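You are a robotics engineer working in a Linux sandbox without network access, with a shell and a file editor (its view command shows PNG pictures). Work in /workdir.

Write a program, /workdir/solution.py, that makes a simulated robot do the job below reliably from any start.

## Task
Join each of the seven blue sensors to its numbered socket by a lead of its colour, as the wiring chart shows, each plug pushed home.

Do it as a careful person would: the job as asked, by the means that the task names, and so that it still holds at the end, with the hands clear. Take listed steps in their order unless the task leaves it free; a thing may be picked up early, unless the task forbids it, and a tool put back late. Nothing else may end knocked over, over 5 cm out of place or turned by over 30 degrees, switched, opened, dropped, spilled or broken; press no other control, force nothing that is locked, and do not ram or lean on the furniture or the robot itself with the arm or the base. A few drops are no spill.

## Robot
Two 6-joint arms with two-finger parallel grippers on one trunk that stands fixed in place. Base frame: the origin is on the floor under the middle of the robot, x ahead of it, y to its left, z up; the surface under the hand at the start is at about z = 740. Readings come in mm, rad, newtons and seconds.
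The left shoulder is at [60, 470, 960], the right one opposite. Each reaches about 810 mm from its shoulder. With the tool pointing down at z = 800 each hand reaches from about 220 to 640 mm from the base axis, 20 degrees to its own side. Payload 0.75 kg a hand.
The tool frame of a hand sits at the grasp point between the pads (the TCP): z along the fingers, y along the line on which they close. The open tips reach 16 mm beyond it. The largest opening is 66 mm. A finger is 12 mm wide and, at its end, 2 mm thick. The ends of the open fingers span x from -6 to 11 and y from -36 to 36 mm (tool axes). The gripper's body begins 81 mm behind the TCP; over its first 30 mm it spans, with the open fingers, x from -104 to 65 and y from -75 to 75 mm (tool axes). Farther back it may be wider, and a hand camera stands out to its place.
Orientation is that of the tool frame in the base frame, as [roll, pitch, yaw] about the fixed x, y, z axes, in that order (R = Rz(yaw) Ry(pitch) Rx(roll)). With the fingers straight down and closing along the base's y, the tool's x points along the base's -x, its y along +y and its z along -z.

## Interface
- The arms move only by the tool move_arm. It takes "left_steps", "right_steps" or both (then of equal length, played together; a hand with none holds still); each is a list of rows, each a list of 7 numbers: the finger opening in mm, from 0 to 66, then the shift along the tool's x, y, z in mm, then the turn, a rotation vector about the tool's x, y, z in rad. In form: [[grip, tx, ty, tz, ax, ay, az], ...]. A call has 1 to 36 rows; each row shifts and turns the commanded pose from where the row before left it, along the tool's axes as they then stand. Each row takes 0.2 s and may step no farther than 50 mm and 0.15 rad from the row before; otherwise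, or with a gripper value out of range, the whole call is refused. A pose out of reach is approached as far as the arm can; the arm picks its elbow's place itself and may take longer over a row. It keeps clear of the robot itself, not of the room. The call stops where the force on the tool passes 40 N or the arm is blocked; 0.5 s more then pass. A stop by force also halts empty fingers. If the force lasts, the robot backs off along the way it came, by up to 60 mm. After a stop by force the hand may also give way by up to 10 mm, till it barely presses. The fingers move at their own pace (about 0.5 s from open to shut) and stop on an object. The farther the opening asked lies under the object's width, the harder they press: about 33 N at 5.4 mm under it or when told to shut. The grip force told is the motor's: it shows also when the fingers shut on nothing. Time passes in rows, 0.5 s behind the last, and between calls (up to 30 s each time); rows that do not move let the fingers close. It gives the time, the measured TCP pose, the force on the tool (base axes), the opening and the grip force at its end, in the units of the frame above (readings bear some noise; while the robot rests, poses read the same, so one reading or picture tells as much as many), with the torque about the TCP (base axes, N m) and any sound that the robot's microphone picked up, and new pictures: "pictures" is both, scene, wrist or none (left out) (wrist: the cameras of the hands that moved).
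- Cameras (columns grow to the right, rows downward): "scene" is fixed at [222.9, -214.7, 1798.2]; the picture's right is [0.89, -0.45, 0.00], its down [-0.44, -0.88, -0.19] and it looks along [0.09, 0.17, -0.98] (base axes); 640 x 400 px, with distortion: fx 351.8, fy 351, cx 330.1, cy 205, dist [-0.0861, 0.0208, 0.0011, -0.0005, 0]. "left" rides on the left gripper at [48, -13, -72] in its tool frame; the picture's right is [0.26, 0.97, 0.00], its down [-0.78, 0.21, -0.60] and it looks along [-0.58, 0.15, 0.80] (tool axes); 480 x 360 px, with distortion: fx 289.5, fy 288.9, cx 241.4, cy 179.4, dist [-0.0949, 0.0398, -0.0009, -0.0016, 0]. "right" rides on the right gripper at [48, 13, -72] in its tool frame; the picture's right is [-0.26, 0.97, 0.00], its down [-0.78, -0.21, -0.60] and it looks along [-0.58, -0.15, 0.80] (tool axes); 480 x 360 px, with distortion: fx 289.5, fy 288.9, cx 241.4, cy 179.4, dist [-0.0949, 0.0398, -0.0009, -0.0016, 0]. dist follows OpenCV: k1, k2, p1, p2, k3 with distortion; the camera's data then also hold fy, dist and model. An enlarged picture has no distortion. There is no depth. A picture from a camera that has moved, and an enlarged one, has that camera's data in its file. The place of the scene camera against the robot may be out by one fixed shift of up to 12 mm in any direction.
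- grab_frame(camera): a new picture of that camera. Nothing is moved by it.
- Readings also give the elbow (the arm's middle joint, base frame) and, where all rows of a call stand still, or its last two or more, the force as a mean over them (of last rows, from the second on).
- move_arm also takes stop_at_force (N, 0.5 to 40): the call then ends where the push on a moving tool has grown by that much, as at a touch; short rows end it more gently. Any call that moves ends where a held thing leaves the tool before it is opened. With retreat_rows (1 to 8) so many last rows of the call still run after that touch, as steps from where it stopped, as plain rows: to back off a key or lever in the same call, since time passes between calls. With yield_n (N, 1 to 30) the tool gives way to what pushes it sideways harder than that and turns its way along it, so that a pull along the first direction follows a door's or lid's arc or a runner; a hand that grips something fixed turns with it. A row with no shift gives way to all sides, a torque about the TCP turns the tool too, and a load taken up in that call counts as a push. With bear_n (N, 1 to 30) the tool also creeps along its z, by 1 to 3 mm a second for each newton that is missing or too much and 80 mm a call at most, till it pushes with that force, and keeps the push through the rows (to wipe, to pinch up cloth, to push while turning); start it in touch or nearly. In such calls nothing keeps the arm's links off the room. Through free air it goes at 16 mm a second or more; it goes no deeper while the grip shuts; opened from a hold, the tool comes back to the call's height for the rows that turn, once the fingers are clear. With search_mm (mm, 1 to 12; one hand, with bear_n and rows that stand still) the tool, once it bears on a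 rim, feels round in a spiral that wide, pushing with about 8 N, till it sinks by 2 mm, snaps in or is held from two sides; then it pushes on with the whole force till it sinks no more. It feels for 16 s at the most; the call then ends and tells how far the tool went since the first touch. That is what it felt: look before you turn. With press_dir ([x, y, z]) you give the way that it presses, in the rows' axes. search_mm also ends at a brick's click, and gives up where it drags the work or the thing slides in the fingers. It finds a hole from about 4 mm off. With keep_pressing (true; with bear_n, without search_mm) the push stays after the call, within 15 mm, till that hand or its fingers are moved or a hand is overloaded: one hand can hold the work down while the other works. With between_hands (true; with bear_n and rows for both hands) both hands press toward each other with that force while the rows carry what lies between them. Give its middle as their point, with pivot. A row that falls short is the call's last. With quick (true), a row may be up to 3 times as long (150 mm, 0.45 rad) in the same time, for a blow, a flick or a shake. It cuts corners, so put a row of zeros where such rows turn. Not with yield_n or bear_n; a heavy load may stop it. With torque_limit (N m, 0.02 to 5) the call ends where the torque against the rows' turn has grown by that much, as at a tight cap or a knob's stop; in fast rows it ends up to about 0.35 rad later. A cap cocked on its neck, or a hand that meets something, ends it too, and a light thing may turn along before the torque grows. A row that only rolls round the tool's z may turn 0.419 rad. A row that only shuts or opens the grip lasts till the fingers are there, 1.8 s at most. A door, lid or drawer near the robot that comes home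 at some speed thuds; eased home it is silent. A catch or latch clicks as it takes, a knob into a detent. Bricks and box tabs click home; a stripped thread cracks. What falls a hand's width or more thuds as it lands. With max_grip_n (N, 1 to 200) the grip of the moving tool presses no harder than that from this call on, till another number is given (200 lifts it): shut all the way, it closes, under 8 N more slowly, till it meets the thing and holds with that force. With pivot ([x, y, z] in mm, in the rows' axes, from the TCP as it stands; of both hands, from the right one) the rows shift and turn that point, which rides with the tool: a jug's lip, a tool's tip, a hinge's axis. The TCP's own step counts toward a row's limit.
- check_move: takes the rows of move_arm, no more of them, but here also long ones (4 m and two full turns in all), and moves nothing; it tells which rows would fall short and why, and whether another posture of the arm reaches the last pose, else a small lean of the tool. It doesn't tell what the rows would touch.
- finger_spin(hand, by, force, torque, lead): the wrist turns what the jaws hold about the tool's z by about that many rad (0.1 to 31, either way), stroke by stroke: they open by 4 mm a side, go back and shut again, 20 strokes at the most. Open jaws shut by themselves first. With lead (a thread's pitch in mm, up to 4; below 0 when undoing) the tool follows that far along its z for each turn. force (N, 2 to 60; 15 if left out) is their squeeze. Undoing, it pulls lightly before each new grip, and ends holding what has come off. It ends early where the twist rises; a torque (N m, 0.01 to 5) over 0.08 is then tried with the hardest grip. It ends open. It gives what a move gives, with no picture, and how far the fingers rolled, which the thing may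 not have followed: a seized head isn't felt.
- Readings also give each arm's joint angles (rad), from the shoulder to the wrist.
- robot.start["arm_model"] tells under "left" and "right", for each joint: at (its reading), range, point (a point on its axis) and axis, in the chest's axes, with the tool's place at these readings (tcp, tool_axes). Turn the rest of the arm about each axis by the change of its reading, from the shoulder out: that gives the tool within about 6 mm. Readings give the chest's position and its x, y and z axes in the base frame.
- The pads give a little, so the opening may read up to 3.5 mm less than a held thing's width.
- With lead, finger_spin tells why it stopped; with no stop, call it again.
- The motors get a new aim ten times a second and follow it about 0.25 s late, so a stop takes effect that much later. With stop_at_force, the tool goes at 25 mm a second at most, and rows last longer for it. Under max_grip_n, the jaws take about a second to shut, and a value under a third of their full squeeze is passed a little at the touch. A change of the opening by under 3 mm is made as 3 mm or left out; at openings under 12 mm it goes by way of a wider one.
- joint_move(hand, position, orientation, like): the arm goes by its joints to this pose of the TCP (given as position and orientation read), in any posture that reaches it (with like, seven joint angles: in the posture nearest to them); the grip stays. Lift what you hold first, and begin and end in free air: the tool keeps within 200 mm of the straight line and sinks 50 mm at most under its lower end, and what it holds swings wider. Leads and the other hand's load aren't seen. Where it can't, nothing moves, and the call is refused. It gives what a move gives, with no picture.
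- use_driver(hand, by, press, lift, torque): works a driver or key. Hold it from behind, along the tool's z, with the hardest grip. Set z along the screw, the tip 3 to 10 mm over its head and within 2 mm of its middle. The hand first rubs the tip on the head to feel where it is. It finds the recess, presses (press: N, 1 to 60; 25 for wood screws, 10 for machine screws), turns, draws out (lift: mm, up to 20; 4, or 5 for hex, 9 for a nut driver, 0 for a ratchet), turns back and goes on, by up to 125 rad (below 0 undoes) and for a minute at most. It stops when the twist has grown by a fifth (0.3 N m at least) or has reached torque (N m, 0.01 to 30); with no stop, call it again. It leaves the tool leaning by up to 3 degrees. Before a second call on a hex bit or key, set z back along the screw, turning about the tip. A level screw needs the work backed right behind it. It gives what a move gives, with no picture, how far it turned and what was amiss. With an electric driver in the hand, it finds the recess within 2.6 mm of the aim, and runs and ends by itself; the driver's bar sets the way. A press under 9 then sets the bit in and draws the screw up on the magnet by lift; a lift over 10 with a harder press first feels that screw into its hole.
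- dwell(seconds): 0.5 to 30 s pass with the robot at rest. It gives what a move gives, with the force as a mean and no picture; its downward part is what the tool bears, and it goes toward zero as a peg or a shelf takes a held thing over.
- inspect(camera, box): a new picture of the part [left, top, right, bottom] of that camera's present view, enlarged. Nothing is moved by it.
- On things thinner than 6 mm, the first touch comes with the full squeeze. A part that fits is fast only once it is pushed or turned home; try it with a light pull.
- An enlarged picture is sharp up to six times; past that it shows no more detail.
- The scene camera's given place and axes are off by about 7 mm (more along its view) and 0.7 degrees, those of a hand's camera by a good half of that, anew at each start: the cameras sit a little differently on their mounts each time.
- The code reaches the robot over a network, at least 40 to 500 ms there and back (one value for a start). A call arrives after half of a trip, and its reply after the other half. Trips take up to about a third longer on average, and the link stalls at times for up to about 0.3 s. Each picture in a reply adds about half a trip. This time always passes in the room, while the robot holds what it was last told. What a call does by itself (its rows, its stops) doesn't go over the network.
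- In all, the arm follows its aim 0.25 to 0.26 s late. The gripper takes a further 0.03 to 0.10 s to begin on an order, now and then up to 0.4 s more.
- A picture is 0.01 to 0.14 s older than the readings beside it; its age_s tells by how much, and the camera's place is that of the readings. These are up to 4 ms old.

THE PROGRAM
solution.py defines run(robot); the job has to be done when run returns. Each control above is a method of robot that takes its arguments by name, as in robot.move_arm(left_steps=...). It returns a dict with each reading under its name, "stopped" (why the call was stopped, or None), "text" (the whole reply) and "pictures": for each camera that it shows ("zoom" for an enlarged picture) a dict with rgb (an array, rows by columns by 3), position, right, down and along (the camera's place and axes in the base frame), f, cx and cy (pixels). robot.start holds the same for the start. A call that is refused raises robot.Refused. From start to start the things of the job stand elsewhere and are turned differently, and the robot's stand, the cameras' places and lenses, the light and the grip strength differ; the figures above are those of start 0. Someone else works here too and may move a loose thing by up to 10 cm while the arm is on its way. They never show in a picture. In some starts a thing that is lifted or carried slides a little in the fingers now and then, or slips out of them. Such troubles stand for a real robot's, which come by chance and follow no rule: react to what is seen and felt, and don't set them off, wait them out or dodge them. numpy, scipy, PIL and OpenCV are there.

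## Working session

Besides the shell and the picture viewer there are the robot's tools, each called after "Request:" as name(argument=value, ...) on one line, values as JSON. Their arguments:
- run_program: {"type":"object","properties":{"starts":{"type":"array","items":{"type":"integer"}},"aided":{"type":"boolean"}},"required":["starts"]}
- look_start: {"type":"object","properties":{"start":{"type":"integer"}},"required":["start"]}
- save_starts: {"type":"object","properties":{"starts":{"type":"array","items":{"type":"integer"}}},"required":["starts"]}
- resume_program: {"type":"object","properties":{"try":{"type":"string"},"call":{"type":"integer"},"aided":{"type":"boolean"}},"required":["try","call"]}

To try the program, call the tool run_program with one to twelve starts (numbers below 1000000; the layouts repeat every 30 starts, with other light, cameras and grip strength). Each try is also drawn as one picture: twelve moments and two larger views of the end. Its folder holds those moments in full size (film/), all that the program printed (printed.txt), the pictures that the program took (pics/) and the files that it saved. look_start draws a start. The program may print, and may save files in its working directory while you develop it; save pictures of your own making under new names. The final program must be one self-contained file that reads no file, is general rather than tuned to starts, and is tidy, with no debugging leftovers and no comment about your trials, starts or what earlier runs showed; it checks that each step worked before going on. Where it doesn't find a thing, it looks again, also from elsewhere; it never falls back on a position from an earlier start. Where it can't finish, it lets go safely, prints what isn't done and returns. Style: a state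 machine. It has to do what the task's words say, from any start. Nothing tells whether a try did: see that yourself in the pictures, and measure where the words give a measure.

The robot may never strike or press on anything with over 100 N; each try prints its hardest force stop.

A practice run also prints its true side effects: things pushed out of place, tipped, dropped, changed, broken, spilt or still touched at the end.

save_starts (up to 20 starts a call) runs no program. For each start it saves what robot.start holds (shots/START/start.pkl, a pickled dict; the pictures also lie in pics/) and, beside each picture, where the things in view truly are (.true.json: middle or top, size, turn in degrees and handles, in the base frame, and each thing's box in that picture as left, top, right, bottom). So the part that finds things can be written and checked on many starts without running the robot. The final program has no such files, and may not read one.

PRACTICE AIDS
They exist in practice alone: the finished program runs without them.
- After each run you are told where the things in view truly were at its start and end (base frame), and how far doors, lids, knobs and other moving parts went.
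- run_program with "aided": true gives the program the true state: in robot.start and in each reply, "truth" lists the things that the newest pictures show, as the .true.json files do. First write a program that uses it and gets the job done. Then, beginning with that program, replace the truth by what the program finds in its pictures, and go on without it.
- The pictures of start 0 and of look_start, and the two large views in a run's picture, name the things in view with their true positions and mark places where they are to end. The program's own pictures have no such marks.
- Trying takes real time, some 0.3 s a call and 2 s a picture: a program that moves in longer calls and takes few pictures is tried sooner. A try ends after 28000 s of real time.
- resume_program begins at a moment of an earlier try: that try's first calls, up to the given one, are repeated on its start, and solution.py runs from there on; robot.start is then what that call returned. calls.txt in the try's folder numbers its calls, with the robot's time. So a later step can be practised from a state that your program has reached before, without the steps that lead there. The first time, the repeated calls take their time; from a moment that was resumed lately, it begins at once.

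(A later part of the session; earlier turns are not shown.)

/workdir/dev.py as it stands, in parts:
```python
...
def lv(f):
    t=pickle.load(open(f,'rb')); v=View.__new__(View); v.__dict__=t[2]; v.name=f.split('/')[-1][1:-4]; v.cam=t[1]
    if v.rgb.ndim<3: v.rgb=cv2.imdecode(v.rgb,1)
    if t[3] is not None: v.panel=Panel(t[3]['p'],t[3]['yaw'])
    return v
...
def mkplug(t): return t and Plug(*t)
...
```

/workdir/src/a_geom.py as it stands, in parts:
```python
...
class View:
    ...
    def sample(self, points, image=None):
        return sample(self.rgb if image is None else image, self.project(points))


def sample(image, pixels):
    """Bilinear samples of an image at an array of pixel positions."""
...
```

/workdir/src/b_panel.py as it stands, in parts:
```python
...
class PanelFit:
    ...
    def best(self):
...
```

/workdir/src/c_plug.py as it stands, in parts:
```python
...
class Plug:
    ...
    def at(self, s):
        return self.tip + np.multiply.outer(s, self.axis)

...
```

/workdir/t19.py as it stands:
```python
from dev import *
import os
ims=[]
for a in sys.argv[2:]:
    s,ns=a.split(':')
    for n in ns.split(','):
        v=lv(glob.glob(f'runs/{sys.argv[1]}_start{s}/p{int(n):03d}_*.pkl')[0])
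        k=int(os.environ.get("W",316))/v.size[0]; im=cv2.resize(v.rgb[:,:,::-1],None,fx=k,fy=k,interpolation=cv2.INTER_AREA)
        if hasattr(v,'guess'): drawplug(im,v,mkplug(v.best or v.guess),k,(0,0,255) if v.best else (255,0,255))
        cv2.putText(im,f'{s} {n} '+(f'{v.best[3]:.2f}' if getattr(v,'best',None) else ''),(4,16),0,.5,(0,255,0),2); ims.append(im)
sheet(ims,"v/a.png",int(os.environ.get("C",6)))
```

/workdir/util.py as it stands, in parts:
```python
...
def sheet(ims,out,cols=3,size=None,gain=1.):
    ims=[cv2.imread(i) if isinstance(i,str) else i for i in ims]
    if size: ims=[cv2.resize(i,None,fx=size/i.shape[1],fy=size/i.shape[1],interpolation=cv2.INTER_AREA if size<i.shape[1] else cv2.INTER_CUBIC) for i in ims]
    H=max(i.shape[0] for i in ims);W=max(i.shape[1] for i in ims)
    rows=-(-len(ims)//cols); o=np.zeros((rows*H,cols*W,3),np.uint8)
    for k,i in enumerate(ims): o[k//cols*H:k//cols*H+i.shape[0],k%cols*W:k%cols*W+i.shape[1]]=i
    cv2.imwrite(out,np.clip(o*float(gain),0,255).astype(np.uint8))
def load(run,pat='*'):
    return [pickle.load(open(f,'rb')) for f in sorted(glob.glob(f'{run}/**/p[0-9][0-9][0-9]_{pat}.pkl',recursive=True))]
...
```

Request:
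run_program(starts=[311,312,314,315,316,317,318,319,320,321,322,323])

```text
start 311: the program ran to its end; ended at 1991 s after 992 calls; force stops 0; side effects: none; picture: runs/070_start311/film.png
truly, at the start (base frame, mm): yellow sensor lead middle [216.0, 297.0, 743.0]; yellow plug middle [194.0, 188.0, 747.0], turned 2.0 degrees; yellow plug middle [245.0, 179.0, 747.0], turned 8.0 degrees; yellow sensor lead middle [345.0, -431.0, 745.0]; yellow plug middle [282.0, -328.0, 747.0], turned -157.0 degrees; yellow plug middle [357.0, -313.0, 748.0], turned -149.0 degrees; orange sensor lead middle [263.0, 303.0, 746.0]; orange plug middle [315.0, 200.0, 747.0], turned -145.0 degrees; orange plug middle [346.0, 222.0, 747.0], turned -144.0 degrees; black sensor lead middle [344.0, -418.0, 746.0]; black plug middle [389.0, -309.0, 747.0], turned -29.0 degrees; black plug middle [424.0, -335.0, 747.0], turned -35.0 degrees; orange sensor lead middle [436.0, 300.0, 743.0]; orange plug middle [407.0, 188.0, 747.0], turned -6.0 degrees; orange plug middle [447.0, 185.0, 747.0], turned 176.0 degrees; black sensor lead middle [567.0, 333.0, 743.0]
truly, at the end (base frame, mm): yellow sensor lead middle [407.0, 50.0, 901.0]; yellow plug middle [370.0, -6.0, 797.0], turned 94.0 degrees; yellow plug middle [484.0, 83.0, 811.0], turned -75.0 degrees; yellow sensor lead middle [398.0, -197.0, 883.0]; yellow plug middle [485.0, -182.0, 811.0], turned -87.0 degrees; yellow plug middle [369.0, -138.0, 797.0], turned 108.0 degrees; orange sensor lead middle [427.0, -127.0, 905.0]; orange plug middle [485.0, -94.0, 811.0], turned -26.0 degrees; orange plug middle [369.0, -182.0, 797.0], turned -108.0 degrees; black sensor lead middle [455.0, 19.0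, 890.0]; black plug middle [369.0, 39.0, 797.0], turned -97.0 degrees; black plug middle [485.0, -50.0, 811.0], turned 100.0 degrees; orange sensor lead middle [433.0, -52.0, 910.0]; orange plug middle [485.0, -6.0, 811.0], turned -43.0 degrees; orange plug middle [370.0, -94.0, 797.0], turned -104.0 degrees; black sensor lead middle [401.0, -122.0, 858.0]
pick_up: the plug isn't where it lay
pick_up: the plug isn't where it lay
hang_lead: the arm was stopped (stopped in row 10 (right hand): the held thing left the tool; the commanded pose is now the measured one)
pick_up: the plug isn't where it lay
pick_up: the plug isn't where it lay
pick_up: the plug isn't where it lay
pick_up: the plug isn't where it lay
pick_up: the plug isn't where it lay
pick_up: the plug isn't where it lay
pick_up: the plug isn't where it lay
take_hanging: the hanging plug isn't seen at rest
done [2, 3, 1, 4, 0, 5, 6] t1990#992 2146

start 312: the program ran to its end; ended at 1689 s after 800 calls; force stops 0; side effects: none; picture: runs/070_start312/film.png
truly, at the start (base frame, mm): yellow sensor lead middle [291.0, 247.0, 743.0]; yellow plug middle [273.0, 133.0, 747.0], turned 0.0 degrees; yellow plug middle [313.0, 133.0, 747.0], turned -178.0 degrees; yellow sensor lead middle [339.0, -408.0, 743.0]; yellow plug middle [333.0, -292.0, 747.0], turned 172.0 degrees; yellow plug middle [373.0, -297.0, 747.0], turned -6.0 degrees; orange sensor lead middle [351.0, 340.0, 743.0]; orange plug middle [365.0, 225.0, 747.0], turned 16.0 degrees; orange plug middle [404.0, 237.0, 747.0], turned -162.0 degrees; black sensor lead middle [454.0, -398.0, 743.0]; black plug middle [426.0, -285.0, 747.0], turned -177.0 degrees; black plug middle [466.0, -282.0, 747.0], turned 5.0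 degrees; orange sensor lead middle [478.0, 318.0, 743.0]; orange plug middle [462.0, 204.0, 747.0], turned 1.0 degrees; orange plug middle [502.0, 205.0, 747.0], turned -177.0 degrees; black sensor lead middle [607.0, 287.0, 743.0]
truly, at the end (base frame, mm): yellow sensor lead middle [484.0, -147.0, 909.0]; yellow plug middle [535.0, -182.0, 811.0], turned -30.0 degrees; yellow plug middle [419.0, -138.0, 797.0], turned -113.0 degrees; yellow sensor lead middle [490.0, 14.0, 903.0]; yellow plug middle [534.0, 83.0, 811.0], turned 27.0 degrees; yellow plug middle [419.0, -6.0, 797.0], turned 109.0 degrees; orange sensor lead middle [490.0, -163.0, 906.0]; orange plug middle [535.0, -94.0, 811.0], turned -50.0 degrees; orange plug middle [419.0, -182.0, 797.0], turned -96.0 degrees; black sensor lead middle [502.0, -55.0, 891.0]; black plug middle [535.0, -138.0, 811.0], turned 78.0 degrees; black plug middle [420.0, -50.0, 797.0], turned 46.0 degrees; orange sensor lead middle [467.0, -14.0, 885.0]; orange plug middle [535.0, -6.0, 811.0], turned -23.0 degrees; orange plug middle [419.0, -94.0, 797.0], turned -121.0 degrees; black sensor lead middle [489.0, 18.0, 904.0]
done [2, 3, 1, 4, 5, 6, 0] t1688#800 1666

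start 314: the program ran to its end; ended at 1329 s after 763 calls; force stops 0; side effects: none; picture: runs/070_start314/film.png
truly, at the start (base frame, mm): yellow sensor lead middle [297.0, 299.0, 749.0]; yellow plug middle [271.0, 188.0, 747.0], turned 176.0 degrees; yellow plug middle [311.0, 185.0, 747.0], turned 175.0 degrees; yellow sensor lead middle [289.0, -327.0, 745.0]; yellow plug middle [288.0, -215.0, 748.0], turned -35.0 degrees; yellow plug middle [333.0, -223.0, 747.0], turned 154.0 degrees; orange sensor lead middle [314.0, 368.0, 743.0]; orange plug middle [328.0, 253.0, 747.0], turned -157.0 degrees; orange plug middle [367.0, 264.0, 747.0], turned -162.0 degrees; black sensor lead middle [408.0, -281.0, 743.0]; black plug middle [421.0, -166.0, 747.0], turned 167.0 degrees; black plug middle [459.0, -176.0, 747.0], turned -17.0 degrees; orange sensor lead middle [432.0, 381.0, 743.0]; orange plug middle [410.0, 268.0, 747.0], turned -2.0 degrees; orange plug middle [450.0, 267.0, 747.0], turned -180.0 degrees; black sensor lead middle [534.0, 416.0, 743.0]
truly, at the end (base frame, mm): yellow sensor lead middle [451.0, -83.0, 824.0]; yellow plug middle [419.0, -38.0, 797.0], turned -77.0 degrees; yellow plug middle [535.0, -82.0, 811.0], turned -51.0 degrees; yellow sensor lead middle [486.0, 123.0, 909.0]; yellow plug middle [419.0, 94.0, 797.0], turned -69.0 degrees; yellow plug middle [535.0, 182.0, 811.0], turned -132.0 degrees; orange sensor lead middle [478.0, 58.0, 909.0]; orange plug middle [419.0, 6.0, 797.0], turned -131.0 degrees; orange plug middle [535.0, 94.0, 811.0], turned -39.0 degrees; black sensor lead middle [509.0, 48.0, 881.0]; black plug middle [535.0, -38.0, 811.0], turned 75.0 degrees; black plug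 middle [419.0, 50.0, 797.0], turned 71.0 degrees; orange sensor lead middle [488.0, -53.0, 908.0]; orange plug middle [419.0, -82.0, 797.0], turned 79.0 degrees; orange plug middle [535.0, 6.0, 811.0], turned 134.0 degrees; black sensor lead middle [493.0, 111.0, 849.0]
done [3, 4, 5, 6, 2, 1, 0] t1329#763 1437

start 315: the program ran to its end; ended at 1428 s after 798 calls; force stops 0; side effects: none; picture: runs/070_start315/film.png
truly, at the start (base frame, mm): yellow sensor lead middle [339.0, 270.0, 743.0]; yellow plug middle [345.0, 155.0, 747.0], turned 12.0 degrees; yellow plug middle [384.0, 164.0, 747.0], turned -166.0 degrees; yellow sensor lead middle [367.0, -383.0, 743.0]; yellow plug middle [344.0, -269.0, 747.0], turned -180.0 degrees; yellow plug middle [384.0, -268.0, 747.0], turned 2.0 degrees; orange sensor lead middle [417.0, 251.0, 745.0]; orange plug middle [416.0, 137.0, 749.0], turned 53.0 degrees; orange plug middle [458.0, 149.0, 747.0], turned -153.0 degrees; black sensor lead middle [505.0, -500.0, 743.0]; black plug middle [481.0, -386.0, 747.0], turned -179.0 degrees; black plug middle [521.0, -385.0, 747.0], turned 3.0 degrees; orange sensor lead middle [533.0, 251.0, 743.0]; orange plug middle [512.0, 139.0, 747.0], turned -2.0 degrees; orange plug middle [550.0, 135.0, 747.0], turned -177.0 degrees; black sensor lead middle [678.0, 227.0, 743.0]
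truly, at the end (base frame, mm): yellow sensor lead middle [526.0, 2.0, 912.0]; yellow plug middle [585.0, -12.0, 811.0], turned -59.0 degrees; yellow plug middle [470.0, 32.0, 797.0], turned -100.0 degrees; yellow sensor lead middle [503.0, -240.0, 894.0]; yellow plug middle [469.0, -188.0, 797.0], turned -115.0 degrees; yellow plug middle [585.0, -232.0, 811.0], turned 81.0 degrees; orange sensor lead middle [530.0, -192.0, 911.0]; orange plug middle [469.0, -232.0, 797.0], turned 79.0 degrees; orange plug middle [585.0, -144.0, 811.0], turned 144.0 degrees; black sensor lead middle [501.0, -92.0, 849.0]; black plug middle [470.0, -12.0, 797.0], turned -91.0 degrees; black plug middle [585.0, -100.0, 811.0], turned 83.0 degrees; orange sensor lead middle [534.0, -118.0, 909.0]; orange plug middle [585.0, -56.0, 811.0], turned -45.0 degrees; orange plug middle [469.0, -144.0, 797.0], turned -105.0 degrees; black sensor lead middle [538.0, -121.0, 904.0]
done [1, 2, 0, 3, 4, 5, 6] t1428#798 1574

start 316: the program ran to its end; ended at 1366 s after 792 calls; force stops 0; side effects: none; picture: runs/070_start316/film.png
truly, at the start (base frame, mm): yellow sensor lead middle [345.0, 271.0, 743.0]; yellow plug middle [297.0, 180.0, 747.0], turned -41.0 degrees; yellow plug middle [328.0, 155.0, 747.0], turned -43.0 degrees; yellow sensor lead middle [306.0, -288.0, 743.0]; yellow plug middle [280.0, -174.0, 747.0], turned -178.0 degrees; yellow plug middle [320.0, -172.0, 747.0], turned 4.0 degrees; orange sensor lead middle [421.0, 380.0, 743.0]; orange plug middle [366.0, 278.0, 747.0], turned 163.0 degrees; orange plug middle [404.0, 265.0, 747.0], turned 162.0 degrees; black sensor lead middle [425.0, -329.0, 743.0]; black plug middle [416.0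, -213.0, 747.0], turned 174.0 degrees; black plug middle [456.0, -216.0, 747.0], turned -5.0 degrees; orange sensor lead middle [488.0, 341.0, 743.0]; orange plug middle [458.0, 230.0, 747.0], turned -6.0 degrees; orange plug middle [497.0, 226.0, 747.0], turned 175.0 degrees; black sensor lead middle [617.0, 337.0, 743.0]
truly, at the end (base frame, mm): yellow sensor lead middle [455.0, -131.0, 828.0]; yellow plug middle [419.0, -88.0, 797.0], turned -77.0 degrees; yellow plug middle [535.0, -132.0, 811.0], turned -85.0 degrees; yellow sensor lead middle [481.0, 87.0, 910.0]; yellow plug middle [535.0, 132.0, 811.0], turned 52.0 degrees; yellow plug middle [419.0, 44.0, 797.0], turned 89.0 degrees; orange sensor lead middle [455.0, 20.0, 898.0]; orange plug middle [419.0, -44.0, 797.0], turned 104.0 degrees; orange plug middle [535.0, 44.0, 811.0], turned -89.0 degrees; black sensor lead middle [474.0, 41.0, 911.0]; black plug middle [534.0, 0.0, 811.0], turned 35.0 degrees; black plug middle [419.0, 88.0, 797.0], turned 106.0 degrees; orange sensor lead middle [478.0, -94.0, 911.0]; orange plug middle [535.0, -44.0, 811.0], turned -28.0 degrees; orange plug middle [419.0, -132.0, 797.0], turned -110.0 degrees; black sensor lead middle [488.0, -30.0, 908.0]
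done [3, 4, 5, 6, 2, 1, 0] t1366#792 1501

start 317: the program ran to its end; ended at 1427 s after 831 calls; force stops 0; side effects: none; picture: runs/070_start317/film.png
truly, at the start (base frame, mm): yellow sensor lead middle [333.0, 270.0, 743.0]; yellow plug middle [315.0, 156.0, 747.0], turned 0.0 degrees; yellow plug middle [355.0, 157.0, 747.0], turned -179.0 degrees; yellow sensor lead middle [439.0, -352.0, 750.0]; yellow plug middle [362.0, -266.0, 747.0], turned -150.0 degrees; yellow plug middle [397.0, -246.0, 747.0], turned 30.0 degrees; orange sensor lead middle [430.0, 272.0, 745.0]; orange plug middle [398.0, 163.0, 749.0], turned 38.0 degrees; orange plug middle [439.0, 161.0, 747.0], turned -170.0 degrees; black sensor lead middle [403.0, -442.0, 743.0]; black plug middle [427.0, -329.0, 747.0], turned 148.0 degrees; black plug middle [464.0, -343.0, 747.0], turned -21.0 degrees; orange sensor lead middle [525.0, 251.0, 743.0]; orange plug middle [505.0, 137.0, 747.0], turned 0.0 degrees; orange plug middle [545.0, 137.0, 747.0], turned -178.0 degrees; black sensor lead middle [591.0, 254.0, 743.0]
truly, at the end (base frame, mm): yellow sensor lead middle [528.0, -208.0, 913.0]; yellow plug middle [469.0, -188.0, 797.0], turned 58.0 degrees; yellow plug middle [585.0, -232.0, 811.0], turned 135.0 degrees; yellow sensor lead middle [535.0, -20.0, 909.0]; yellow plug middle [469.0, -56.0, 797.0], turned -100.0 degrees; yellow plug middle [585.0, 32.0, 811.0], turned -124.0 degrees; orange sensor lead middle [533.0, -197.0, 910.0]; orange plug middle [470.0, -232.0, 797.0], turned 74.0 degrees; orange plug middle [585.0, -144.0, 811.0], turned 141.0 degrees; black sensor lead middle [550.0, -109.0, 891.0]; black plug middle [470.0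, -100.0, 797.0], turned 146.0 degrees; black plug middle [585.0, -188.0, 811.0], turned 38.0 degrees; orange sensor lead middle [529.0, -107.0, 911.0]; orange plug middle [585.0, -56.0, 811.0], turned -27.0 degrees; orange plug middle [469.0, -144.0, 797.0], turned -120.0 degrees; black sensor lead middle [539.0, -40.0, 907.0]
done [1, 2, 0, 3, 4, 5, 6] t1427#831 1538

start 318: the program ran to its end; ended at 1374 s after 803 calls; force stops 0; side effects: none; picture: runs/070_start318/film.png
truly, at the start (base frame, mm): yellow sensor lead middle [382.0, 247.0, 743.0]; yellow plug middle [336.0, 141.0, 747.0], turned -15.0 degrees; yellow plug middle [375.0, 131.0, 747.0], turned 167.0 degrees; yellow sensor lead middle [374.0, -392.0, 743.0]; yellow plug middle [398.0, -279.0, 747.0], turned 157.0 degrees; yellow plug middle [435.0, -294.0, 747.0], turned -21.0 degrees; orange sensor lead middle [445.0, 304.0, 743.0]; orange plug middle [424.0, 191.0, 747.0], turned -2.0 degrees; orange plug middle [464.0, 190.0, 747.0], turned -180.0 degrees; black sensor lead middle [453.0, -433.0, 743.0]; black plug middle [487.0, -322.0, 747.0], turned 152.0 degrees; black plug middle [523.0, -340.0, 747.0], turned -26.0 degrees; orange sensor lead middle [559.0, 314.0, 743.0]; orange plug middle [507.0, 211.0, 747.0], turned -18.0 degrees; orange plug middle [545.0, 199.0, 747.0], turned 164.0 degrees; black sensor lead middle [660.0, 317.0, 743.0]
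truly, at the end (base frame, mm): yellow sensor lead middle [528.0, 30.0, 907.0]; yellow plug middle [469.0, -6.0, 797.0], turned 92.0 degrees; yellow plug middle [585.0, 82.0, 811.0], turned -70.0 degrees; yellow sensor lead middle [503.0, -204.0, 871.0]; yellow plug middle [469.0, -138.0, 797.0], turned -108.0 degrees; yellow plug middle [585.0, -182.0, 811.0], turned 76.0 degrees; orange sensor lead middle [526.0, -142.0, 911.0]; orange plug middle [469.0, -182.0, 797.0], turned 78.0 degrees; orange plug middle [585.0, -94.0, 811.0], turned 136.0 degrees; black sensor lead middle [516.0, -12.0, 907.0]; black plug middle [469.0, 38.0, 797.0], turned -80.0 degrees; black plug middle [585.0, -50.0, 811.0], turned 87.0 degrees; orange sensor lead middle [525.0, -44.0, 909.0]; orange plug middle [585.0, -7.0, 811.0], turned -35.0 degrees; orange plug middle [469.0, -94.0, 797.0], turned -112.0 degrees; black sensor lead middle [529.0, -82.0, 908.0]
done [1, 2, 3, 0, 4, 5, 6] t1374#803 1510

start 319: the program ran to its end; ended at 1569 s after 826 calls; force stops 0; side effects: none; picture: runs/070_start319/film.png
truly, at the start (base frame, mm): yellow sensor lead middle [331.0, 176.0, 743.0]; yellow plug middle [307.0, 64.0, 747.0], turned -7.0 degrees; yellow plug middle [347.0, 60.0, 747.0], turned 174.0 degrees; yellow sensor lead middle [341.0, -476.0, 743.0]; yellow plug middle [345.0, -360.0, 747.0], turned 167.0 degrees; yellow plug middle [384.0, -369.0, 747.0], turned -12.0 degrees; orange sensor lead middle [369.0, 283.0, 743.0]; orange plug middle [365.0, 167.0, 747.0], turned 6.0 degrees; orange plug middle [405.0, 172.0, 747.0], turned -171.0 degrees; black sensor lead middle [476.0, -452.0, 743.0]; black plug middle [437.0, -342.0, 747.0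], turned -171.0 degrees; black plug middle [476.0, -335.0, 747.0], turned 10.0 degrees; orange sensor lead middle [467.0, 227.0, 743.0]; orange plug middle [447.0, 113.0, 747.0], turned -1.0 degrees; orange plug middle [487.0, 113.0, 747.0], turned -179.0 degrees; black sensor lead middle [529.0, 275.0, 743.0]
truly, at the end (base frame, mm): yellow sensor lead middle [474.0, -217.0, 912.0]; yellow plug middle [535.0, -232.0, 811.0], turned -45.0 degrees; yellow plug middle [419.0, -188.0, 797.0], turned -117.0 degrees; yellow sensor lead middle [495.0, -28.0, 842.0]; yellow plug middle [420.0, -56.0, 797.0], turned -106.0 degrees; yellow plug middle [535.0, 32.0, 811.0], turned 84.0 degrees; orange sensor lead middle [466.0, -171.0, 906.0]; orange plug middle [420.0, -232.0, 797.0], turned 99.0 degrees; orange plug middle [535.0, -144.0, 811.0], turned 31.0 degrees; black sensor lead middle [505.0, -10.0, 880.0]; black plug middle [535.0, -100.0, 811.0], turned 87.0 degrees; black plug middle [419.0, -12.0, 797.0], turned 71.0 degrees; orange sensor lead middle [451.0, -70.0, 832.0]; orange plug middle [535.0, -56.0, 811.0], turned 68.0 degrees; orange plug middle [419.0, -144.0, 797.0], turned 122.0 degrees; black sensor lead middle [488.0, -122.0, 905.0]
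done [0, 1, 2, 3, 4, 5, 6] t1568#826 1632

start 320: the program ran to its end; ended at 1384 s after 834 calls; force stops 0; side effects: none; picture: runs/070_start320/film.png
truly, at the start (base frame, mm): yellow sensor lead middle [390.0, 314.0, 743.0]; yellow plug middle [334.0, 212.0, 747.0], turned -20.0 degrees; yellow plug middle [372.0, 199.0, 747.0], turned 162.0 degrees; yellow sensor lead middle [319.0, -275.0, 743.0]; yellow plug middle [348.0, -163.0, 747.0], turned -25.0 degrees; yellow plug middle [385.0, -179.0, 747.0], turned -24.0 degrees; orange sensor lead middle [461.0, 331.0, 743.0]; orange plug middle [424.0, 222.0, 747.0], turned -10.0 degrees; orange plug middle [464.0, 216.0, 747.0], turned 172.0 degrees; black sensor lead middle [493.0, -380.0, 743.0]; black plug middle [431.0, -280.0, 747.0], turned -159.0 degrees; black plug middle [469.0, -267.0, 747.0], turned 22.0 degrees; orange sensor lead middle [524.0, 286.0, 743.0]; orange plug middle [508.0, 172.0, 747.0], turned 1.0 degrees; orange plug middle [549.0, 173.0, 747.0], turned -177.0 degrees; black sensor lead middle [669.0, 320.0, 743.0]
truly, at the end (base frame, mm): yellow sensor lead middle [524.0, -163.0, 912.0]; yellow plug middle [585.0, -182.0, 811.0], turned -41.0 degrees; yellow plug middle [469.0, -138.0, 797.0], turned -115.0 degrees; yellow sensor lead middle [530.0, 37.0, 910.0]; yellow plug middle [585.0, 82.0, 811.0], turned 51.0 degrees; yellow plug middle [469.0, -6.0, 797.0], turned 91.0 degrees; orange sensor lead middle [532.0, -149.0, 910.0]; orange plug middle [585.0, -94.0, 811.0], turned -20.0 degrees; orange plug middle [469.0, -182.0, 797.0], turned -129.0 degrees; black sensor lead middle [502.0, -45.0, 843.0]; black plug middle [470.0,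 37.0, 797.0], turned -106.0 degrees; black plug middle [585.0, -50.0, 811.0], turned 71.0 degrees; orange sensor lead middle [538.0, -78.0, 905.0]; orange plug middle [585.0, -7.0, 811.0], turned -59.0 degrees; orange plug middle [469.0, -94.0, 797.0], turned -106.0 degrees; black sensor lead middle [540.0, -80.0, 906.0]
done [2, 1, 3, 4, 0, 5, 6] t1384#834 1537

start 321: the program ran to its end; ended at 1559 s after 786 calls; force stops 0; side effects: none; picture: runs/070_start321/film.png
truly, at the start (base frame, mm): yellow sensor lead middle [273.0, 403.0, 744.0]; yellow plug middle [213.0, 306.0, 747.0], turned -18.0 degrees; yellow plug middle [260.0, 284.0, 748.0], turned 35.0 degrees; yellow sensor lead middle [321.0, -313.0, 743.0]; yellow plug middle [274.0, -207.0, 747.0], turned -167.0 degrees; yellow plug middle [313.0, -197.0, 747.0], turned 15.0 degrees; orange sensor lead middle [280.0, 276.0, 745.0]; orange plug middle [231.0, 176.0, 747.0], turned 16.0 degrees; orange plug middle [268.0, 192.0, 747.0], turned -156.0 degrees; black sensor lead middle [395.0, -312.0, 743.0]; black plug middle [391.0, -196.0, 747.0], turned 172.0 degrees; black plug middle [430.0, -201.0, 747.0], turned -7.0 degrees; orange sensor lead middle [323.0, 375.0, 745.0]; orange plug middle [361.0, 271.0, 747.0], turned 33.0 degrees; orange plug middle [402.0, 284.0, 747.0], turned 35.0 degrees; black sensor lead middle [426.0, 382.0, 743.0]
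truly, at the end (base frame, mm): yellow sensor lead middle [454.0, 92.0, 879.0]; yellow plug middle [485.0, 182.0, 811.0], turned -83.0 degrees; yellow plug middle [369.0, 94.0, 797.0], turned -76.0 degrees; yellow sensor lead middle [443.0, -16.0, 894.0]; yellow plug middle [485.0, -82.0, 811.0], turned 85.0 degrees; yellow plug middle [369.0, -38.0, 797.0], turned 71.0 degrees; orange sensor lead middle [442.0, -41.0, 841.0]; orange plug middle [485.0, 6.0, 811.0], turned -168.0 degrees; orange plug middle [369.0, -82.0, 797.0], turned 49.0 degrees; black sensor lead middle [408.0, 49.0, 858.0]; black plug middle [485.0, 50.0, 811.0], turned 29.0 degrees; black plug middle [369.0, 138.0, 797.0], turned 139.0 degrees; orange sensor lead middle [443.0, 18.0, 898.0]; orange plug middle [369.0, 6.0, 797.0], turned 104.0 degrees; orange plug middle [485.0, 94.0, 811.0], turned -101.0 degrees; black sensor lead middle [440.0, 28.0, 905.0]
plug_socket: the plug has turned so in the fingers that the hand has no room
done [3, 2, 1, 0, 4, 5, 6] t1558#786 1666

start 322: the program ran to its end; ended at 1344 s after 756 calls; force stops 0; side effects: none; picture: runs/070_start322/film.png
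truly, at the start (base frame, mm): yellow sensor lead middle [279.0, 217.0, 743.0]; yellow plug middle [275.0, 101.0, 747.0], turned 7.0 degrees; yellow plug middle [315.0, 107.0, 747.0], turned -171.0 degrees; yellow sensor lead middle [386.0, -379.0, 743.0]; yellow plug middle [312.0, -289.0, 747.0], turned -155.0 degrees; yellow plug middle [349.0, -269.0, 747.0], turned 33.0 degrees; orange sensor lead middle [413.0, 301.0, 744.0]; orange plug middle [366.0, 191.0, 747.0], turned -15.0 degrees; orange plug middle [395.0, 194.0, 747.0], turned -25.0 degrees; black sensor lead middle [399.0, -441.0, 746.0]; black plug middle [418.0, -325.0, 747.0], turned 163.0 degrees; black plug middle [459.0, -342.0, 748.0], turned -180.0 degrees; orange sensor lead middle [458.0, 255.0, 744.0]; orange plug middle [443.0, 147.0, 747.0], turned -173.0 degrees; orange plug middle [483.0, 136.0, 747.0], turned -174.0 degrees; black sensor lead middle [571.0, 280.0, 743.0]
truly, at the end (base frame, mm): yellow sensor lead middle [446.0, 14.0, 887.0]; yellow plug middle [419.0, -56.0, 797.0], turned 104.0 degrees; yellow plug middle [534.0, 33.0, 811.0], turned -74.0 degrees; yellow sensor lead middle [456.0, -232.0, 901.0]; yellow plug middle [419.0, -188.0, 797.0], turned -109.0 degrees; yellow plug middle [535.0, -232.0, 811.0], turned 86.0 degrees; orange sensor lead middle [503.0, -108.0, 860.0]; orange plug middle [420.0, -144.0, 797.0], turned 133.0 degrees; orange plug middle [535.0, -56.0, 811.0], turned 22.0 degrees; black sensor lead middle [482.0, -128.0, 908.0]; black plug middle [420.0, -100.0, 797.0], turned -104.0 degrees; black plug middle [535.0, -188.0, 811.0], turned 74.0 degrees; orange sensor lead middle [478.0, -193.0, 911.0]; orange plug middle [419.0, -232.0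, 797.0], turned 77.0 degrees; orange plug middle [535.0, -144.0, 811.0], turned 134.0 degrees; black sensor lead middle [487.0, -37.0, 906.0]
done [2, 3, 4, 1, 5, 6, 0] t1344#756 1462

start 323: the program ran to its end; ended at 1427 s after 820 calls; force stops 0; side effects: none; picture: runs/070_start323/film.png
truly, at the start (base frame, mm): yellow sensor lead middle [321.0, 347.0, 743.0]; yellow plug middle [293.0, 233.0, 747.0], turned -7.0 degrees; yellow plug middle [333.0, 233.0, 747.0], turned -10.0 degrees; yellow sensor lead middle [317.0, -313.0, 743.0]; yellow plug middle [276.0, -204.0, 747.0], turned -170.0 degrees; yellow plug middle [315.0, -197.0, 747.0], turned 12.0 degrees; orange sensor lead middle [420.0, 370.0, 743.0]; orange plug middle [388.0, 262.0, 747.0], turned -6.0 degrees; orange plug middle [418.0, 252.0, 747.0], turned 174.0 degrees; black sensor lead middle [470.0, -383.0, 743.0]; black plug middle [423.0, -277.0, 747.0], turned -166.0 degrees; black plug middle [461.0, -267.0, 747.0], turned 15.0 degrees; orange sensor lead middle [510.0, 396.0, 746.0]; orange plug middle [460.0, 293.0, 747.0], turned 159.0 degrees; orange plug middle [496.0, 280.0, 747.0], turned 162.0 degrees; black sensor lead middle [520.0, 352.0, 744.0]
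truly, at the end (base frame, mm): yellow sensor lead middle [502.0, 49.0, 888.0]; yellow plug middle [535.0, 132.0, 811.0], turned -81.0 degrees; yellow plug middle [420.0, 44.0, 797.0], turned -47.0 degrees; yellow sensor lead middle [480.0, 116.0, 912.0]; yellow plug middle [535.0, 88.0, 811.0], turned 20.0 degrees; yellow plug middle [419.0, 132.0, 797.0], turned 116.0 degrees; orange sensor lead middle [477.0, -16.0, 907.0]; orange plug middle [420.0, -44.0, 797.0], turned 91.0 degrees; orange plug middle [535.0, 44.0, 811.0], turned -98.0 degrees; black sensor lead middle [466.0, 5.0, 891.0]; black plug middle [420.0, 88.0, 797.0], turned -90.0 degrees; black plug middle [535.0, 0.0, 811.0], turned -126.0 degrees; orange sensor lead middle [477.0, -92.0, 911.0]; orange plug middle [419.0, -132.0, 797.0], turned 82.0 degrees; orange plug middle [535.0, -44.0, 811.0], turned 134.0 degrees; black sensor lead middle [486.0, -18.0, 900.0]
done [4, 3, 2, 1, 0, 5, 6] t1427#820 1651
```

```bash
cd /workdir; ./sm2 070; ./ev 070_start311 | grep -E "CHOSE|SETBACK|survey|leads|lay_down|shut" | cut -c1-170 | head -70
```

```text
070/311: s2(c8) 18,18, s3(c8) 
   !pick_up#154 the plug isn't where it lay   s3(c8) 
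   !pick_up#169 the plug isn't where it lay   s3(c8) 18,18, s1 
   !hang_lead#298 the arm was stopped   s1(c6) 18,18, s4(c6) 18,2p18, s5 
   !pick_up#540 the plug isn't where it lay   s5 
   !pick_up#555 the plug isn't where it lay   s0 18,18, s5 
   !pick_up#671 the plug isn't where it lay   s5 
   !pick_up#686 the plug isn't where it lay   s5(c6) 
   !pick_up#701 the plug isn't where it lay   s5(c6) 
   !pick_up#716 the plug isn't where it lay   s5(c8) 
   !pick_up#731 the plug isn't where it lay   s5(c8) 
   !take_hanging#792 the hanging plug isn't seen at rest  18,2p18, s6(c9) 18,18,
070/312: s2 18,18, s3 18,18, s1 18,18, s4 18,2p18, s5 18,18, s6 18,18, s0 2p18,18,
070/314: s3 18,18, s4 18,18, s5 18,18, s6 18,18, s2 18,18, s1 18,18, s0 18,18,
070/315: s1 18,18, s2 18,2p18, s0 2p18,18, s3 18,18, s4 18,18, s5 18,18, s6 18,18,
070/316: s3 18,18, s4 18,18, s5 2p18,18, s6 18,18, s2 18,18, s1 18,18, s0 18,18,
070/317: s1 18,18, s2 18,18, s0 4p18,18, s3 18,18, s4 18,R18, s5 18,18, s6 18,18,
070/318: s1 18,18, s2 R18,18, s3 18,18, s0 18,18, s4 18,18, s5 18,18, s6 18,2p18,
070/319: s0 18,18, s1(c6) 18,18, s2(c9) 18,18, s3 18,18, s4(c19) 18,R18, s5(c6) 18,2p18, s6 18,18,
070/320: s2 18,18, s1 18,18, s3 18,18, s4 RR2p18,18, s0 18,18, s5 18,18, s6 18,18,
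070/321: s3(c27) 18,18, s2(c37) 18,18, s1 18,18, s0(c5) 18,
   !plug_socket#422 the plug has turned so in the finger BACK 18, s4(c4) 18,18, s5 18,18, s6 18,18,
070/322: s2 18,18, s3 18,18, s4 18,18, s1 18,18, s5 18,18, s6 18,18, s0 18,18,
070/323: s4 18,18, s3 18,18, s2(c12) 18,18, s1 18,18, s0 2p18,18, s5(c7) 18,18, s6 18,18,
leads y2 o2 b2<y5 y2<b5 b2 y2<o15 o2<y3
survey 8.0 s001 y0.92 y0.92 y0.89 o0.89 y0.89 b0.88 o0.88 b0.88 b0.86 y0.86 o0.86 b0.86 y0.85 o0.85 b0.55
CHOSE 2 right 8.0 0.0  left 66.0 orange [438.7 152.1 747.2] [80.0 0.00 0.00] 22 109
shut left 2.6 [-64.1 1.14 19.0] [0.99 0.00 -0.17]
shut right 13.3 [27.0 0.32 22.1] [-0.84 -0.00 -0.55]
shut right 13.3 [28.0 0.33 22.7] [-0.82 0.00 -0.57]
leads b2<y5 y2 o2<y3 y2<o15 b2 y2<b5
survey 8.0 s021 y0.92 y0.92 b0.89 y0.88 y0.88 b0.86 b0.86 b0.85 y0.85 y0.85 o0.85 o0.85 b0.52 o0.34
CHOSE 3 right 8.0 0.0  left 66.0 black [510.5 195.0 747.2] [80.0 0.00 0.00] 22 148
SETBACK the plug isn't where it lay | l [542.0 250.0 810.0] 43.7 r [-171.0 -230.0 1080.0] 28.1    p024
leads b2<y5 y2<b5 o2<y3 y2<o15 b2 y2
survey 8.0 s025 y0.93 y0.92 b0.89 y0.88 y0.88 b0.87 b0.86 o0.86 y0.85 o0.85 y0.85 b0.85 b0.53
CHOSE 3 right 8.0 0.0  left 66.0 black [476.5 216.0 747.2] [80.0 0.00 0.00] 22 158
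SETBACK the plug isn't where it lay | l [509.0 272.0 810.0] 43.7 r [-171.0 -230.0 1079.0] 28.1    p028
leads o2<y3 y2<b5 b2 y2 b2<y5 y2<o15
survey 8.0 s029 y0.92 y0.91 b0.89 y0.88 y0.88 b0.87 b0.86 o0.85 o0.85 b0.85 y0.85 y0.85 b0.51
CHOSE 3 right 8.0 0.0 E right 31.0 black [433.3 -319.4 747.2] [55.0 0.00 0.00] 30 118
shut right 12.9 [27.9 -0.63 27.1] [-0.82 -0.01 -0.57]
shut left 2.6 [-63.2 1.9 16.8] [0.98 -0.01 -0.18]
shut right 13.3 [27.9 0.35 21.9] [-0.82 0.00 -0.58]
leads y2 y1<y1 y2<o15 o2<y3 y1<y1 b2
survey 4.0 s048 y0.91 y0.91 y0.90 b0.89 y0.87 b0.87 o0.86 y0.85 y0.84 o0.84
CHOSE 1 left 4.0 0.0  right 66.0 yellow [567.6 -205.6 747.2] [80.0 0.00 0.00] 22 76
shut right 3.3 [-64.4 0.69 23.5] [0.99 0.00 -0.17]
SETBACK the arm was stopped  | l [-136.0 237.0 1078.0] 27.8 r [548.0 -284.0 1001.0] 0.0    p051
leads o2<y3 y2 b2 y1<y1 y1<y1 y2<o15
survey 5.6 s052 y0.93 y0.92 y0.90 b0.88 y0.88 o0.86 b0.86 y0.86 y0.86 o0.85 b0.53
CHOSE 1 left 5.6 1.6  right 66.0 yellow [538.6 -235.7 747.2] [80.0 0.00 14.0] 22 104
shut right 3.0 [-64.6 0.88 22.0] [0.99 0.00 -0.17]
shut left 13.3 [29.1 -0.94 21.4] [-0.84 -0.01 -0.54]
shut left 13.3 [27.7 0.33 22.1] [-0.82 -0.00 -0.58]
leads b2 y2<o15 y1<y1 o2<y3 y1<y1
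survey 5.6 s072 y0.92 y0.91 y0.89 y0.88 b0.88 b0.87 o0.85 o0.84 y0.55 b0.48 o0.38
CHOSE 4 right 5.6 1.6 E left 66.0 orange [355.3 193.9 747.2] [80.0 0.00 14.0] 22 132
shut left 3.7 [-62.7 0.39 20.3] [0.99 -0.00 -0.16]
shut right 12.9 [29.4 0.99 21.6] [-0.84 0.00 -0.54]
shut right 12.9 [28.9 0.77 23.6] [-0.82 0.01 -0.57]
leads y1<y1 y1<y1 y2 b2
survey 1.0 s096 y0.94 y0.93 y0.89 b0.89 y0.88 b0.86 y0.57 b0.45 o0.36 o0.34
CHOSE 5 right 1.0 0.0  left 66.0 black [510.5 195.0 747.2] [80.0 0.00 0.00] 22 148
SETBACK the plug isn't where it lay | l [542.0 253.0 805.0] 43.7 r [-173.0 -230.0 1080.0] 28.1    p099
leads b2 y1<y1 y1<y1 y2
survey 1.0 s100 y0.93 y0.93 y0.89 b0.89 y0.88 b0.86 y0.57 b0.47 o0.39 o0.33
CHOSE 5 right 1.0 0.0  left 66.0 black [476.5 216.0 747.2] [80.0 0.00 0.00] 22 158
SETBACK the plug isn't where it lay | l [511.0 273.0 807.0] 43.7 r [-173.0 -230.0 1080.0] 28.1    p103
leads y1<y1 y2 y1<y1 b2
survey 3.5 s104 y0.94 y0.93 y0.89 b0.88 y0.88 b0.86 y0.57 b0.53 b0.47 o0.35 o0.34
CHOSE 0 left 3.5 2.5  left 31.0 yellow [243.3 148.1 747.2] [55.0 -30.0 0.00] 38 92
shut left 12.9 [28.0 3.8 28.8] [-0.82 0.01 -0.58]
shut right 1.9 [-64.1 -0.38 17.4] [0.98 0.00 -0.17]
shut left 13.3 [27.8 -0.68 22.5] [-0.82 -0.00 -0.58]
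leads b2 y1<y1 y1<y1
survey 1.0 s123 y0.89 b0.89 y0.88 b0.87 y0.56 b0.53 y0.48 b0.47 y0.46 o0.44 y0.42 o0.37 o0.34
CHOSE 5 right 1.0 0.0  left 66.0 black [510.5 196.0 747.2] [80.0 0.00 0.00] 22 149
SETBACK the plug isn't where it lay | l [543.0 255.0 807.0] 44.0 r [-173.0 -230.0 1080.0] 27.8    p126
leads y1<y1 b2 y1<y1
survey 1.0 s127 y0.89 b0.89 y0.88 b0.86 y0.57 b0.53 b0.47 y0.47 y0.46 o0.43 y0.41 o0.34 o0.34
CHOSE 5 right 1.0 0.0  left 66.0 black [475.5 213.0 747.2] [80.0 0.00 0.00] 22 155
SETBACK the plug isn't where it lay | l [509.0 269.0 808.0] 44.0 r [-173.0 -230.0 1080.0] 27.8    p130
leads b2 y1<y1 y1<y1
survey 6.0 s131 y0.89 b0.89 y0.88 b0.86 y0.58 y0.49 y0.47 b0.45 y0.41 o0.34 o0.33
CHOSE 5 right 6.0 5.0  left 66.0 black [511.5 196.0 747.2] [80.0 0.00 0.00] 22 149
SETBACK the plug isn't where it lay | l [546.0 254.0 806.0] 44.0 r [-173.0 -230.0 1080.0] 27.8    p134
leads y1<y1 b2 y1<y1
survey 6.0 s135 y0.89 b0.89 y0.88 b0.87 y0.55 b0.49 y0.47 y0.46 y0.41 o0.35 o0.34
CHOSE 5 right 6.0 5.0  left 66.0 black [476.5 216.0 747.2] [80.0 0.00 0.00] 22 158
SETBACK the plug isn't where it lay | l [510.0 276.0 807.0] 44.0 r [-173.0 -230.0 1080.0] 27.8    p138
leads y1<y1 b2 y1<y1
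survey 8.0 s139 y0.89 b0.88 y0.88 b0.86 y0.55 b0.53 y0.48 b0.48 y0.44 o0.43 y0.41 b0.34 o0.34
CHOSE 5 right 8.0 4.0  left 31.0 black [476.5 216.0 747.2] [55.0 0.00 0.00] 30 133
```

```bash
cd /workdir; awk '/CHOSE 3 right 8.0 0.0  left 66.0 black \[510/,/SETBACK/' runs/070_start311/log.txt | cut -c1-130 | head -20; ls runs/070_start311 | grep -E "^p(02[2-8]|09[7-9]|1[34])" | tr '\n' ' '; W=460 C=3 python3 t19.py 070 311:22,24,26,97,140,141
```

```text
CHOSE 3 right 8.0 0.0  left 66.0 black [510.5 195.0 747.2] [80.0 0.00 0.00] 22 148
== pick_up t286#154
   cand 1.5 0.11 0.1 [3.2 1.18 -4.0] [0.49 0.87 -0.01]
   p022
SETBACK the plug isn't where it lay | l [542.0 250.0 810.0] 43.7 r [-171.0 -230.0 1080.0] 28.1
p022_plug.pkl p023_x.pkl p024_x.pkl p026_plug.pkl p027_x.pkl p028_x.pkl p097_plug.pkl p098_x.pkl p099_x.pkl p130_x.pkl p132_plug.pkl p133_x.pkl p134_x.pkl p136_plug.pkl p137_x.pkl p138_x.pkl p140_plug.pkl p141_x.pkl p142_x.pkl p144_plug.pkl p145_plug.pkl p146_plug.pkl p147_plug.pkl p148_plug.pkl p149_plug.pkl 
```

View /workdir/v/a.png

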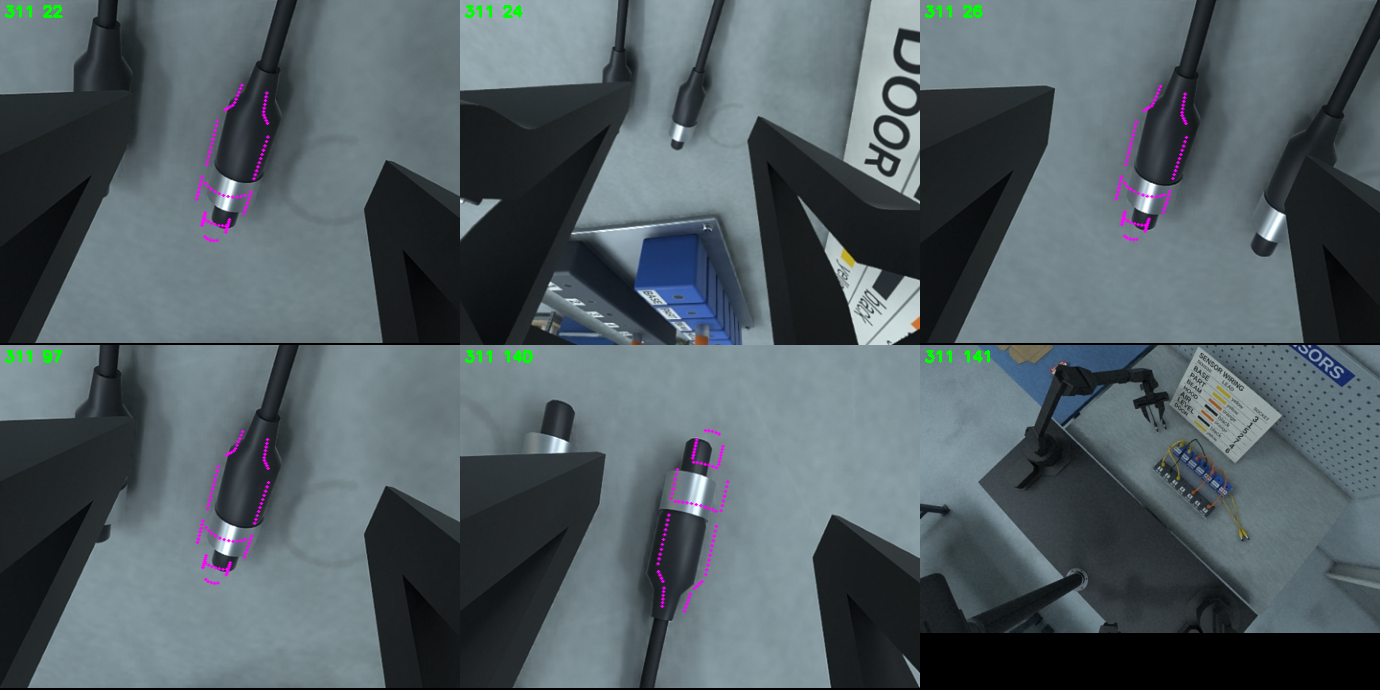

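```bash
cd /workdir; cat dev.py | head -40; python3 - <<'E'
from dev import *
for n in (22,26,97,140,144):
    v=lv(glob.glob(f'runs/070_start311/p{n:03d}_*.pkl')[0]); g=mkplug(v.guess)
    print(n,'light',v.light,'median',np.median(v.rgb[:180],axis=(0,1)),'p75',np.percentile(v.rgb,75,axis=(0,1)),'body',v.sample(g.at(np.array([28.,33,38]))+[0,0,5]).tolist(), v.best and v.best[3])
E
```

```text
import glob,pickle,sys,json,time
import os
for _f in sorted(glob.glob(os.environ.get('SRC','src')+'/[a-w]_*.py')): exec(compile(open(_f).read(),_f,'exec'))
from util import sheet
np.set_printoptions(precision=2,suppress=True,linewidth=200)
def lv(f):
    t=pickle.load(open(f,'rb')); v=View.__new__(View); v.__dict__=t[2]; v.name=f.split('/')[-1][1:-4]; v.cam=t[1]
    if v.rgb.ndim<3: v.rgb=cv2.imdecode(v.rgb,1)
    if t[3] is not None: v.panel=Panel(t[3]['p'],t[3]['yaw'])
    return v
def views(run,*pats):
    run=sorted(glob.glob('runs/'+run+'*'))[-1]
    return [lv(f) for f in sorted(f for p in pats for f in glob.glob(f'{run}/p[0-9][0-9][0-9]*_{p}.pkl'))]
def canvas(v,k=2): return cv2.resize(v.rgb[:,:,::-1],None,fx=k,fy=k,interpolation=cv2.INTER_CUBIC)
def dots(im,px,k=2,col=(0,0,255),r=1):
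    for u in np.reshape(px,(-1,2)):
        if np.isfinite(u).all() and abs(u).max()<5000: cv2.circle(im,tuple(((u+.5)*k*8-4).astype(int).tolist()),r*8,col,-1,cv2.LINE_AA,3)
def drawplug(im,v,p,k=2,col=(0,0,255)): dots(im,v.project(plug_edges(p,v.p)[0]),k,col)
def jac(h,q):
    a=forward(h,q); return np.stack([pose_change(a,forward(h,q+s))/1e-5 for s in 1e-5*np.eye(6)],1)
def plane(x,y,z,res):
    X,Y=np.meshgrid(np.arange(x[1],x[0],-res),np.arange(y[1],y[0],-res),indexing='ij'); return np.stack([X,Y,np.full(X.shape,float(z))],-1)
S19=[31,34,35,37,41,43,47,48,51,55,56,57]

def log(*a): print(*a)
def keep(*a): pass
def mkplug(t): return t and Plug(*t)
class JView:
    def __init__(s,f,py):
        s.rgb=np.ascontiguousarray(cv2.imread(f)[::-1,::-1].transpose(1,0,2)[:,:,::-1]); s.low=np.array([170,py-540.]); s.size=np.array(s.rgb.shape[1::-1]); s.p=np.array([222.,-215,1798])
    def project(s,P): return P[...,:2]-s.low
def jsurvey(f):
    import re
    L=open(f.rsplit('/',1)[0]+'/log.txt').read(); py=float(re.search(r'panel \[\s*(\S+)\s+(\S+)',L)[2]); v=JView(f,py)
    return Survey([v],v.low,v.low+v.size)
def loadck(f):
    class Up(pickle.Unpickler):
        def persistent_load(s,k): return None if k in('SPY','NONE') else globals()[k]
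    return Up(open(f,'rb')).load()[0]
def rsurvey(d,i):
22 light [42. 48. 52.] median [ 98. 112. 116.] p75 [111. 128. 133.] body [[51, 59, 63], [60, 67, 73], [57, 64, 69]] None
26 light [42. 48. 52.] median [ 97. 111. 117.] p75 [116. 133. 139.] body [[53, 60, 65], [59, 66, 71], [58, 65, 71]] None
97 light [42. 48. 52.] median [106. 121. 126.] p75 [123. 141. 147.] body [[59, 66, 71], [68, 76, 81], [63, 71, 76]] None
140 light [42. 48. 52.] median [126. 144. 151.] p75 [130. 149. 155.] body [[68, 76, 81], [70, 79, 85], [63, 72, 77]] None
144 light [42. 48. 52.] median [114. 131. 136.] p75 [116. 133. 138.] body [[60, 66, 72], [63, 70, 76], [57, 66, 70]] 0.20483221
```

```bash
cd /workdir; python3 - <<'E'
from dev import *
import collections
for d in sorted(glob.glob('runs/069*')+glob.glob('runs/070*')+glob.glob('runs/066*')):
    S=collections.defaultdict(list)
    for f in sorted(glob.glob(d+'/p*_plug.pkl')):
        t=pickle.load(open(f,'rb'))[2]
        if abs(t['guess'][1][2]-747.2)<0.1:
            v=lv(f); S[tuple(v.light)].append(np.percentile(v.rgb[...,1],75))
    print(d[5:],*[f"{k[1]:.0f}:{min(x)/k[1]:.2f}-{max(x)/k[1]:.2f}" for k,x in S.items()])
E
grep -n "sight" runs/070_start311/log.txt | head -12; ls runs/070_start311/pics | head -20
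```

```text
066_start245 93:1.14-1.27 85:1.02-1.15
066_start253 112:0.86-1.00 73:1.37-1.45
066_start254 103:1.10-1.30 128:0.87-1.04
066_start255 120:1.02-1.06 108:0.99-1.07
066_start256 112:0.94-1.12 117:0.80-0.93
066_start257 113:0.84-1.04 114:0.91-1.06
066_start258 127:1.05-1.13 132:0.91-1.12
066_start259 113:0.91-0.96 54:1.80-2.09
066_start261 98:1.18-1.21 116:0.79-0.97
066_start275 109:0.96-1.06 106:0.98-1.13
066_start280 92:1.04-1.22 106:0.85-1.04
066_start281 41:2.37-2.49 116:0.79-0.97
069_start300 113:0.85-1.01 108:0.87-1.04
069_start301 125:0.94-1.06 127:1.03-1.09
069_start302 100:1.07-1.30 107:0.88-1.01
069_start303 102:0.95-1.14 110:0.76-0.95
069_start304 113:1.04-1.12 104:0.92-1.02
069_start305 116:0.87-1.14 64:1.47-1.73
069_start306 106:0.95-1.08 92:0.93-1.32
069_start307 112:0.99-1.03 77:1.22-1.34
069_start308 77:1.04-1.23 93:1.05-1.25
069_start309 119:0.80-1.03 92:1.12-1.23
069_start310 109:1.08-1.16 137:0.95-1.01
069_start313 128:0.94-1.02 98:1.03-1.33
070_start311 48:2.52-3.10 140:0.79-0.83
070_start312 112:0.91-1.04 118:0.88-0.96
070_start314 115:0.83-0.99 80:1.11-1.25
070_start315 101:0.99-1.17 111:1.01-1.08
070_start316 113:0.88-1.02 120:0.87-1.03
070_start317 101:0.97-1.18 98:0.86-1.18
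070_start318 116:0.83-0.93 95:1.02-1.27
070_start319 131:0.98-1.04 112:0.87-1.04
070_start320 95:0.96-1.20 113:0.85-0.98
070_start321 113:0.89-0.95 93:0.90-0.99
070_start322 124:0.88-1.07 119:0.82-0.92
070_start323 125:0.87-0.96 168:0.85-0.93
4:sight left 392 [2.7 -10.0 -8.4 2.8 -2.5 1.9]
5:sight left 273 [-0.41 -5.4 0.76 0.22 0.37 -0.28]
6:sight left 208 [-0.43 -1.20 0.06 0.12 0.17 -0.23]
7:sight left 235 [-1.32 2.3 -0.23 -0.05 0.32 -0.38]
8:sight left 273 [-0.25 0.62 -0.03 -0.10 0.22 0.13]
9:sight right 367 [-9.5 25.2 -13.0 1.6 -5.1 -1.9]
10:sight right 304 [2.8 2.4 0.12 -0.34 -0.21 -0.04]
11:sight right 271 [1.8 2.7 1.26 -0.48 0.10 0.07]
12:sight right 296 [-2.6 -3.7 -1.17 -0.52 -0.02 0.03]
13:sight right 334 [0.08 -0.79 -0.61 0.01 -0.27 -0.25]
74:sight right 66 [1.6 -1.6 0.74 -0.41 -0.45 0.29]
75:sight right 65 [0.69 -0.90 0.44 -0.29 -0.14 0.29]
000_left.json
000_left.png
000_right.json
000_right.png
000_scene.json
000_scene.png
006_scene.json
006_scene.png
007_zoom.json
007_zoom.png
011_left.json
011_left.png
013_left.json
013_left.png
016_left.json
016_left.png
019_left.json
019_left.png
021_left.json
021_left.png
```

```bash
cd /workdir; ls runs/070_start311/pics | grep png | head -16 | tr '\n' ' '; python3 - <<'E'
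from dev import *
ims=[]
for r in ('070_start311','066_start281'):
    fs=[f for f in sorted(glob.glob(f'runs/{r}/pics/*_left.png'))][1:6]
    for f in fs: ims.append(cv2.resize(cv2.imread(f),(280,210)))
sheet(ims,'v/a.png',5)
E
```

```text
000_left.png 000_right.png 000_scene.png 006_scene.png 007_zoom.png 011_left.png 013_left.png 016_left.png 019_left.png 021_left.png 028_right.png 031_right.png 033_right.png 036_right.png 038_right.png 042_scene.png 
```

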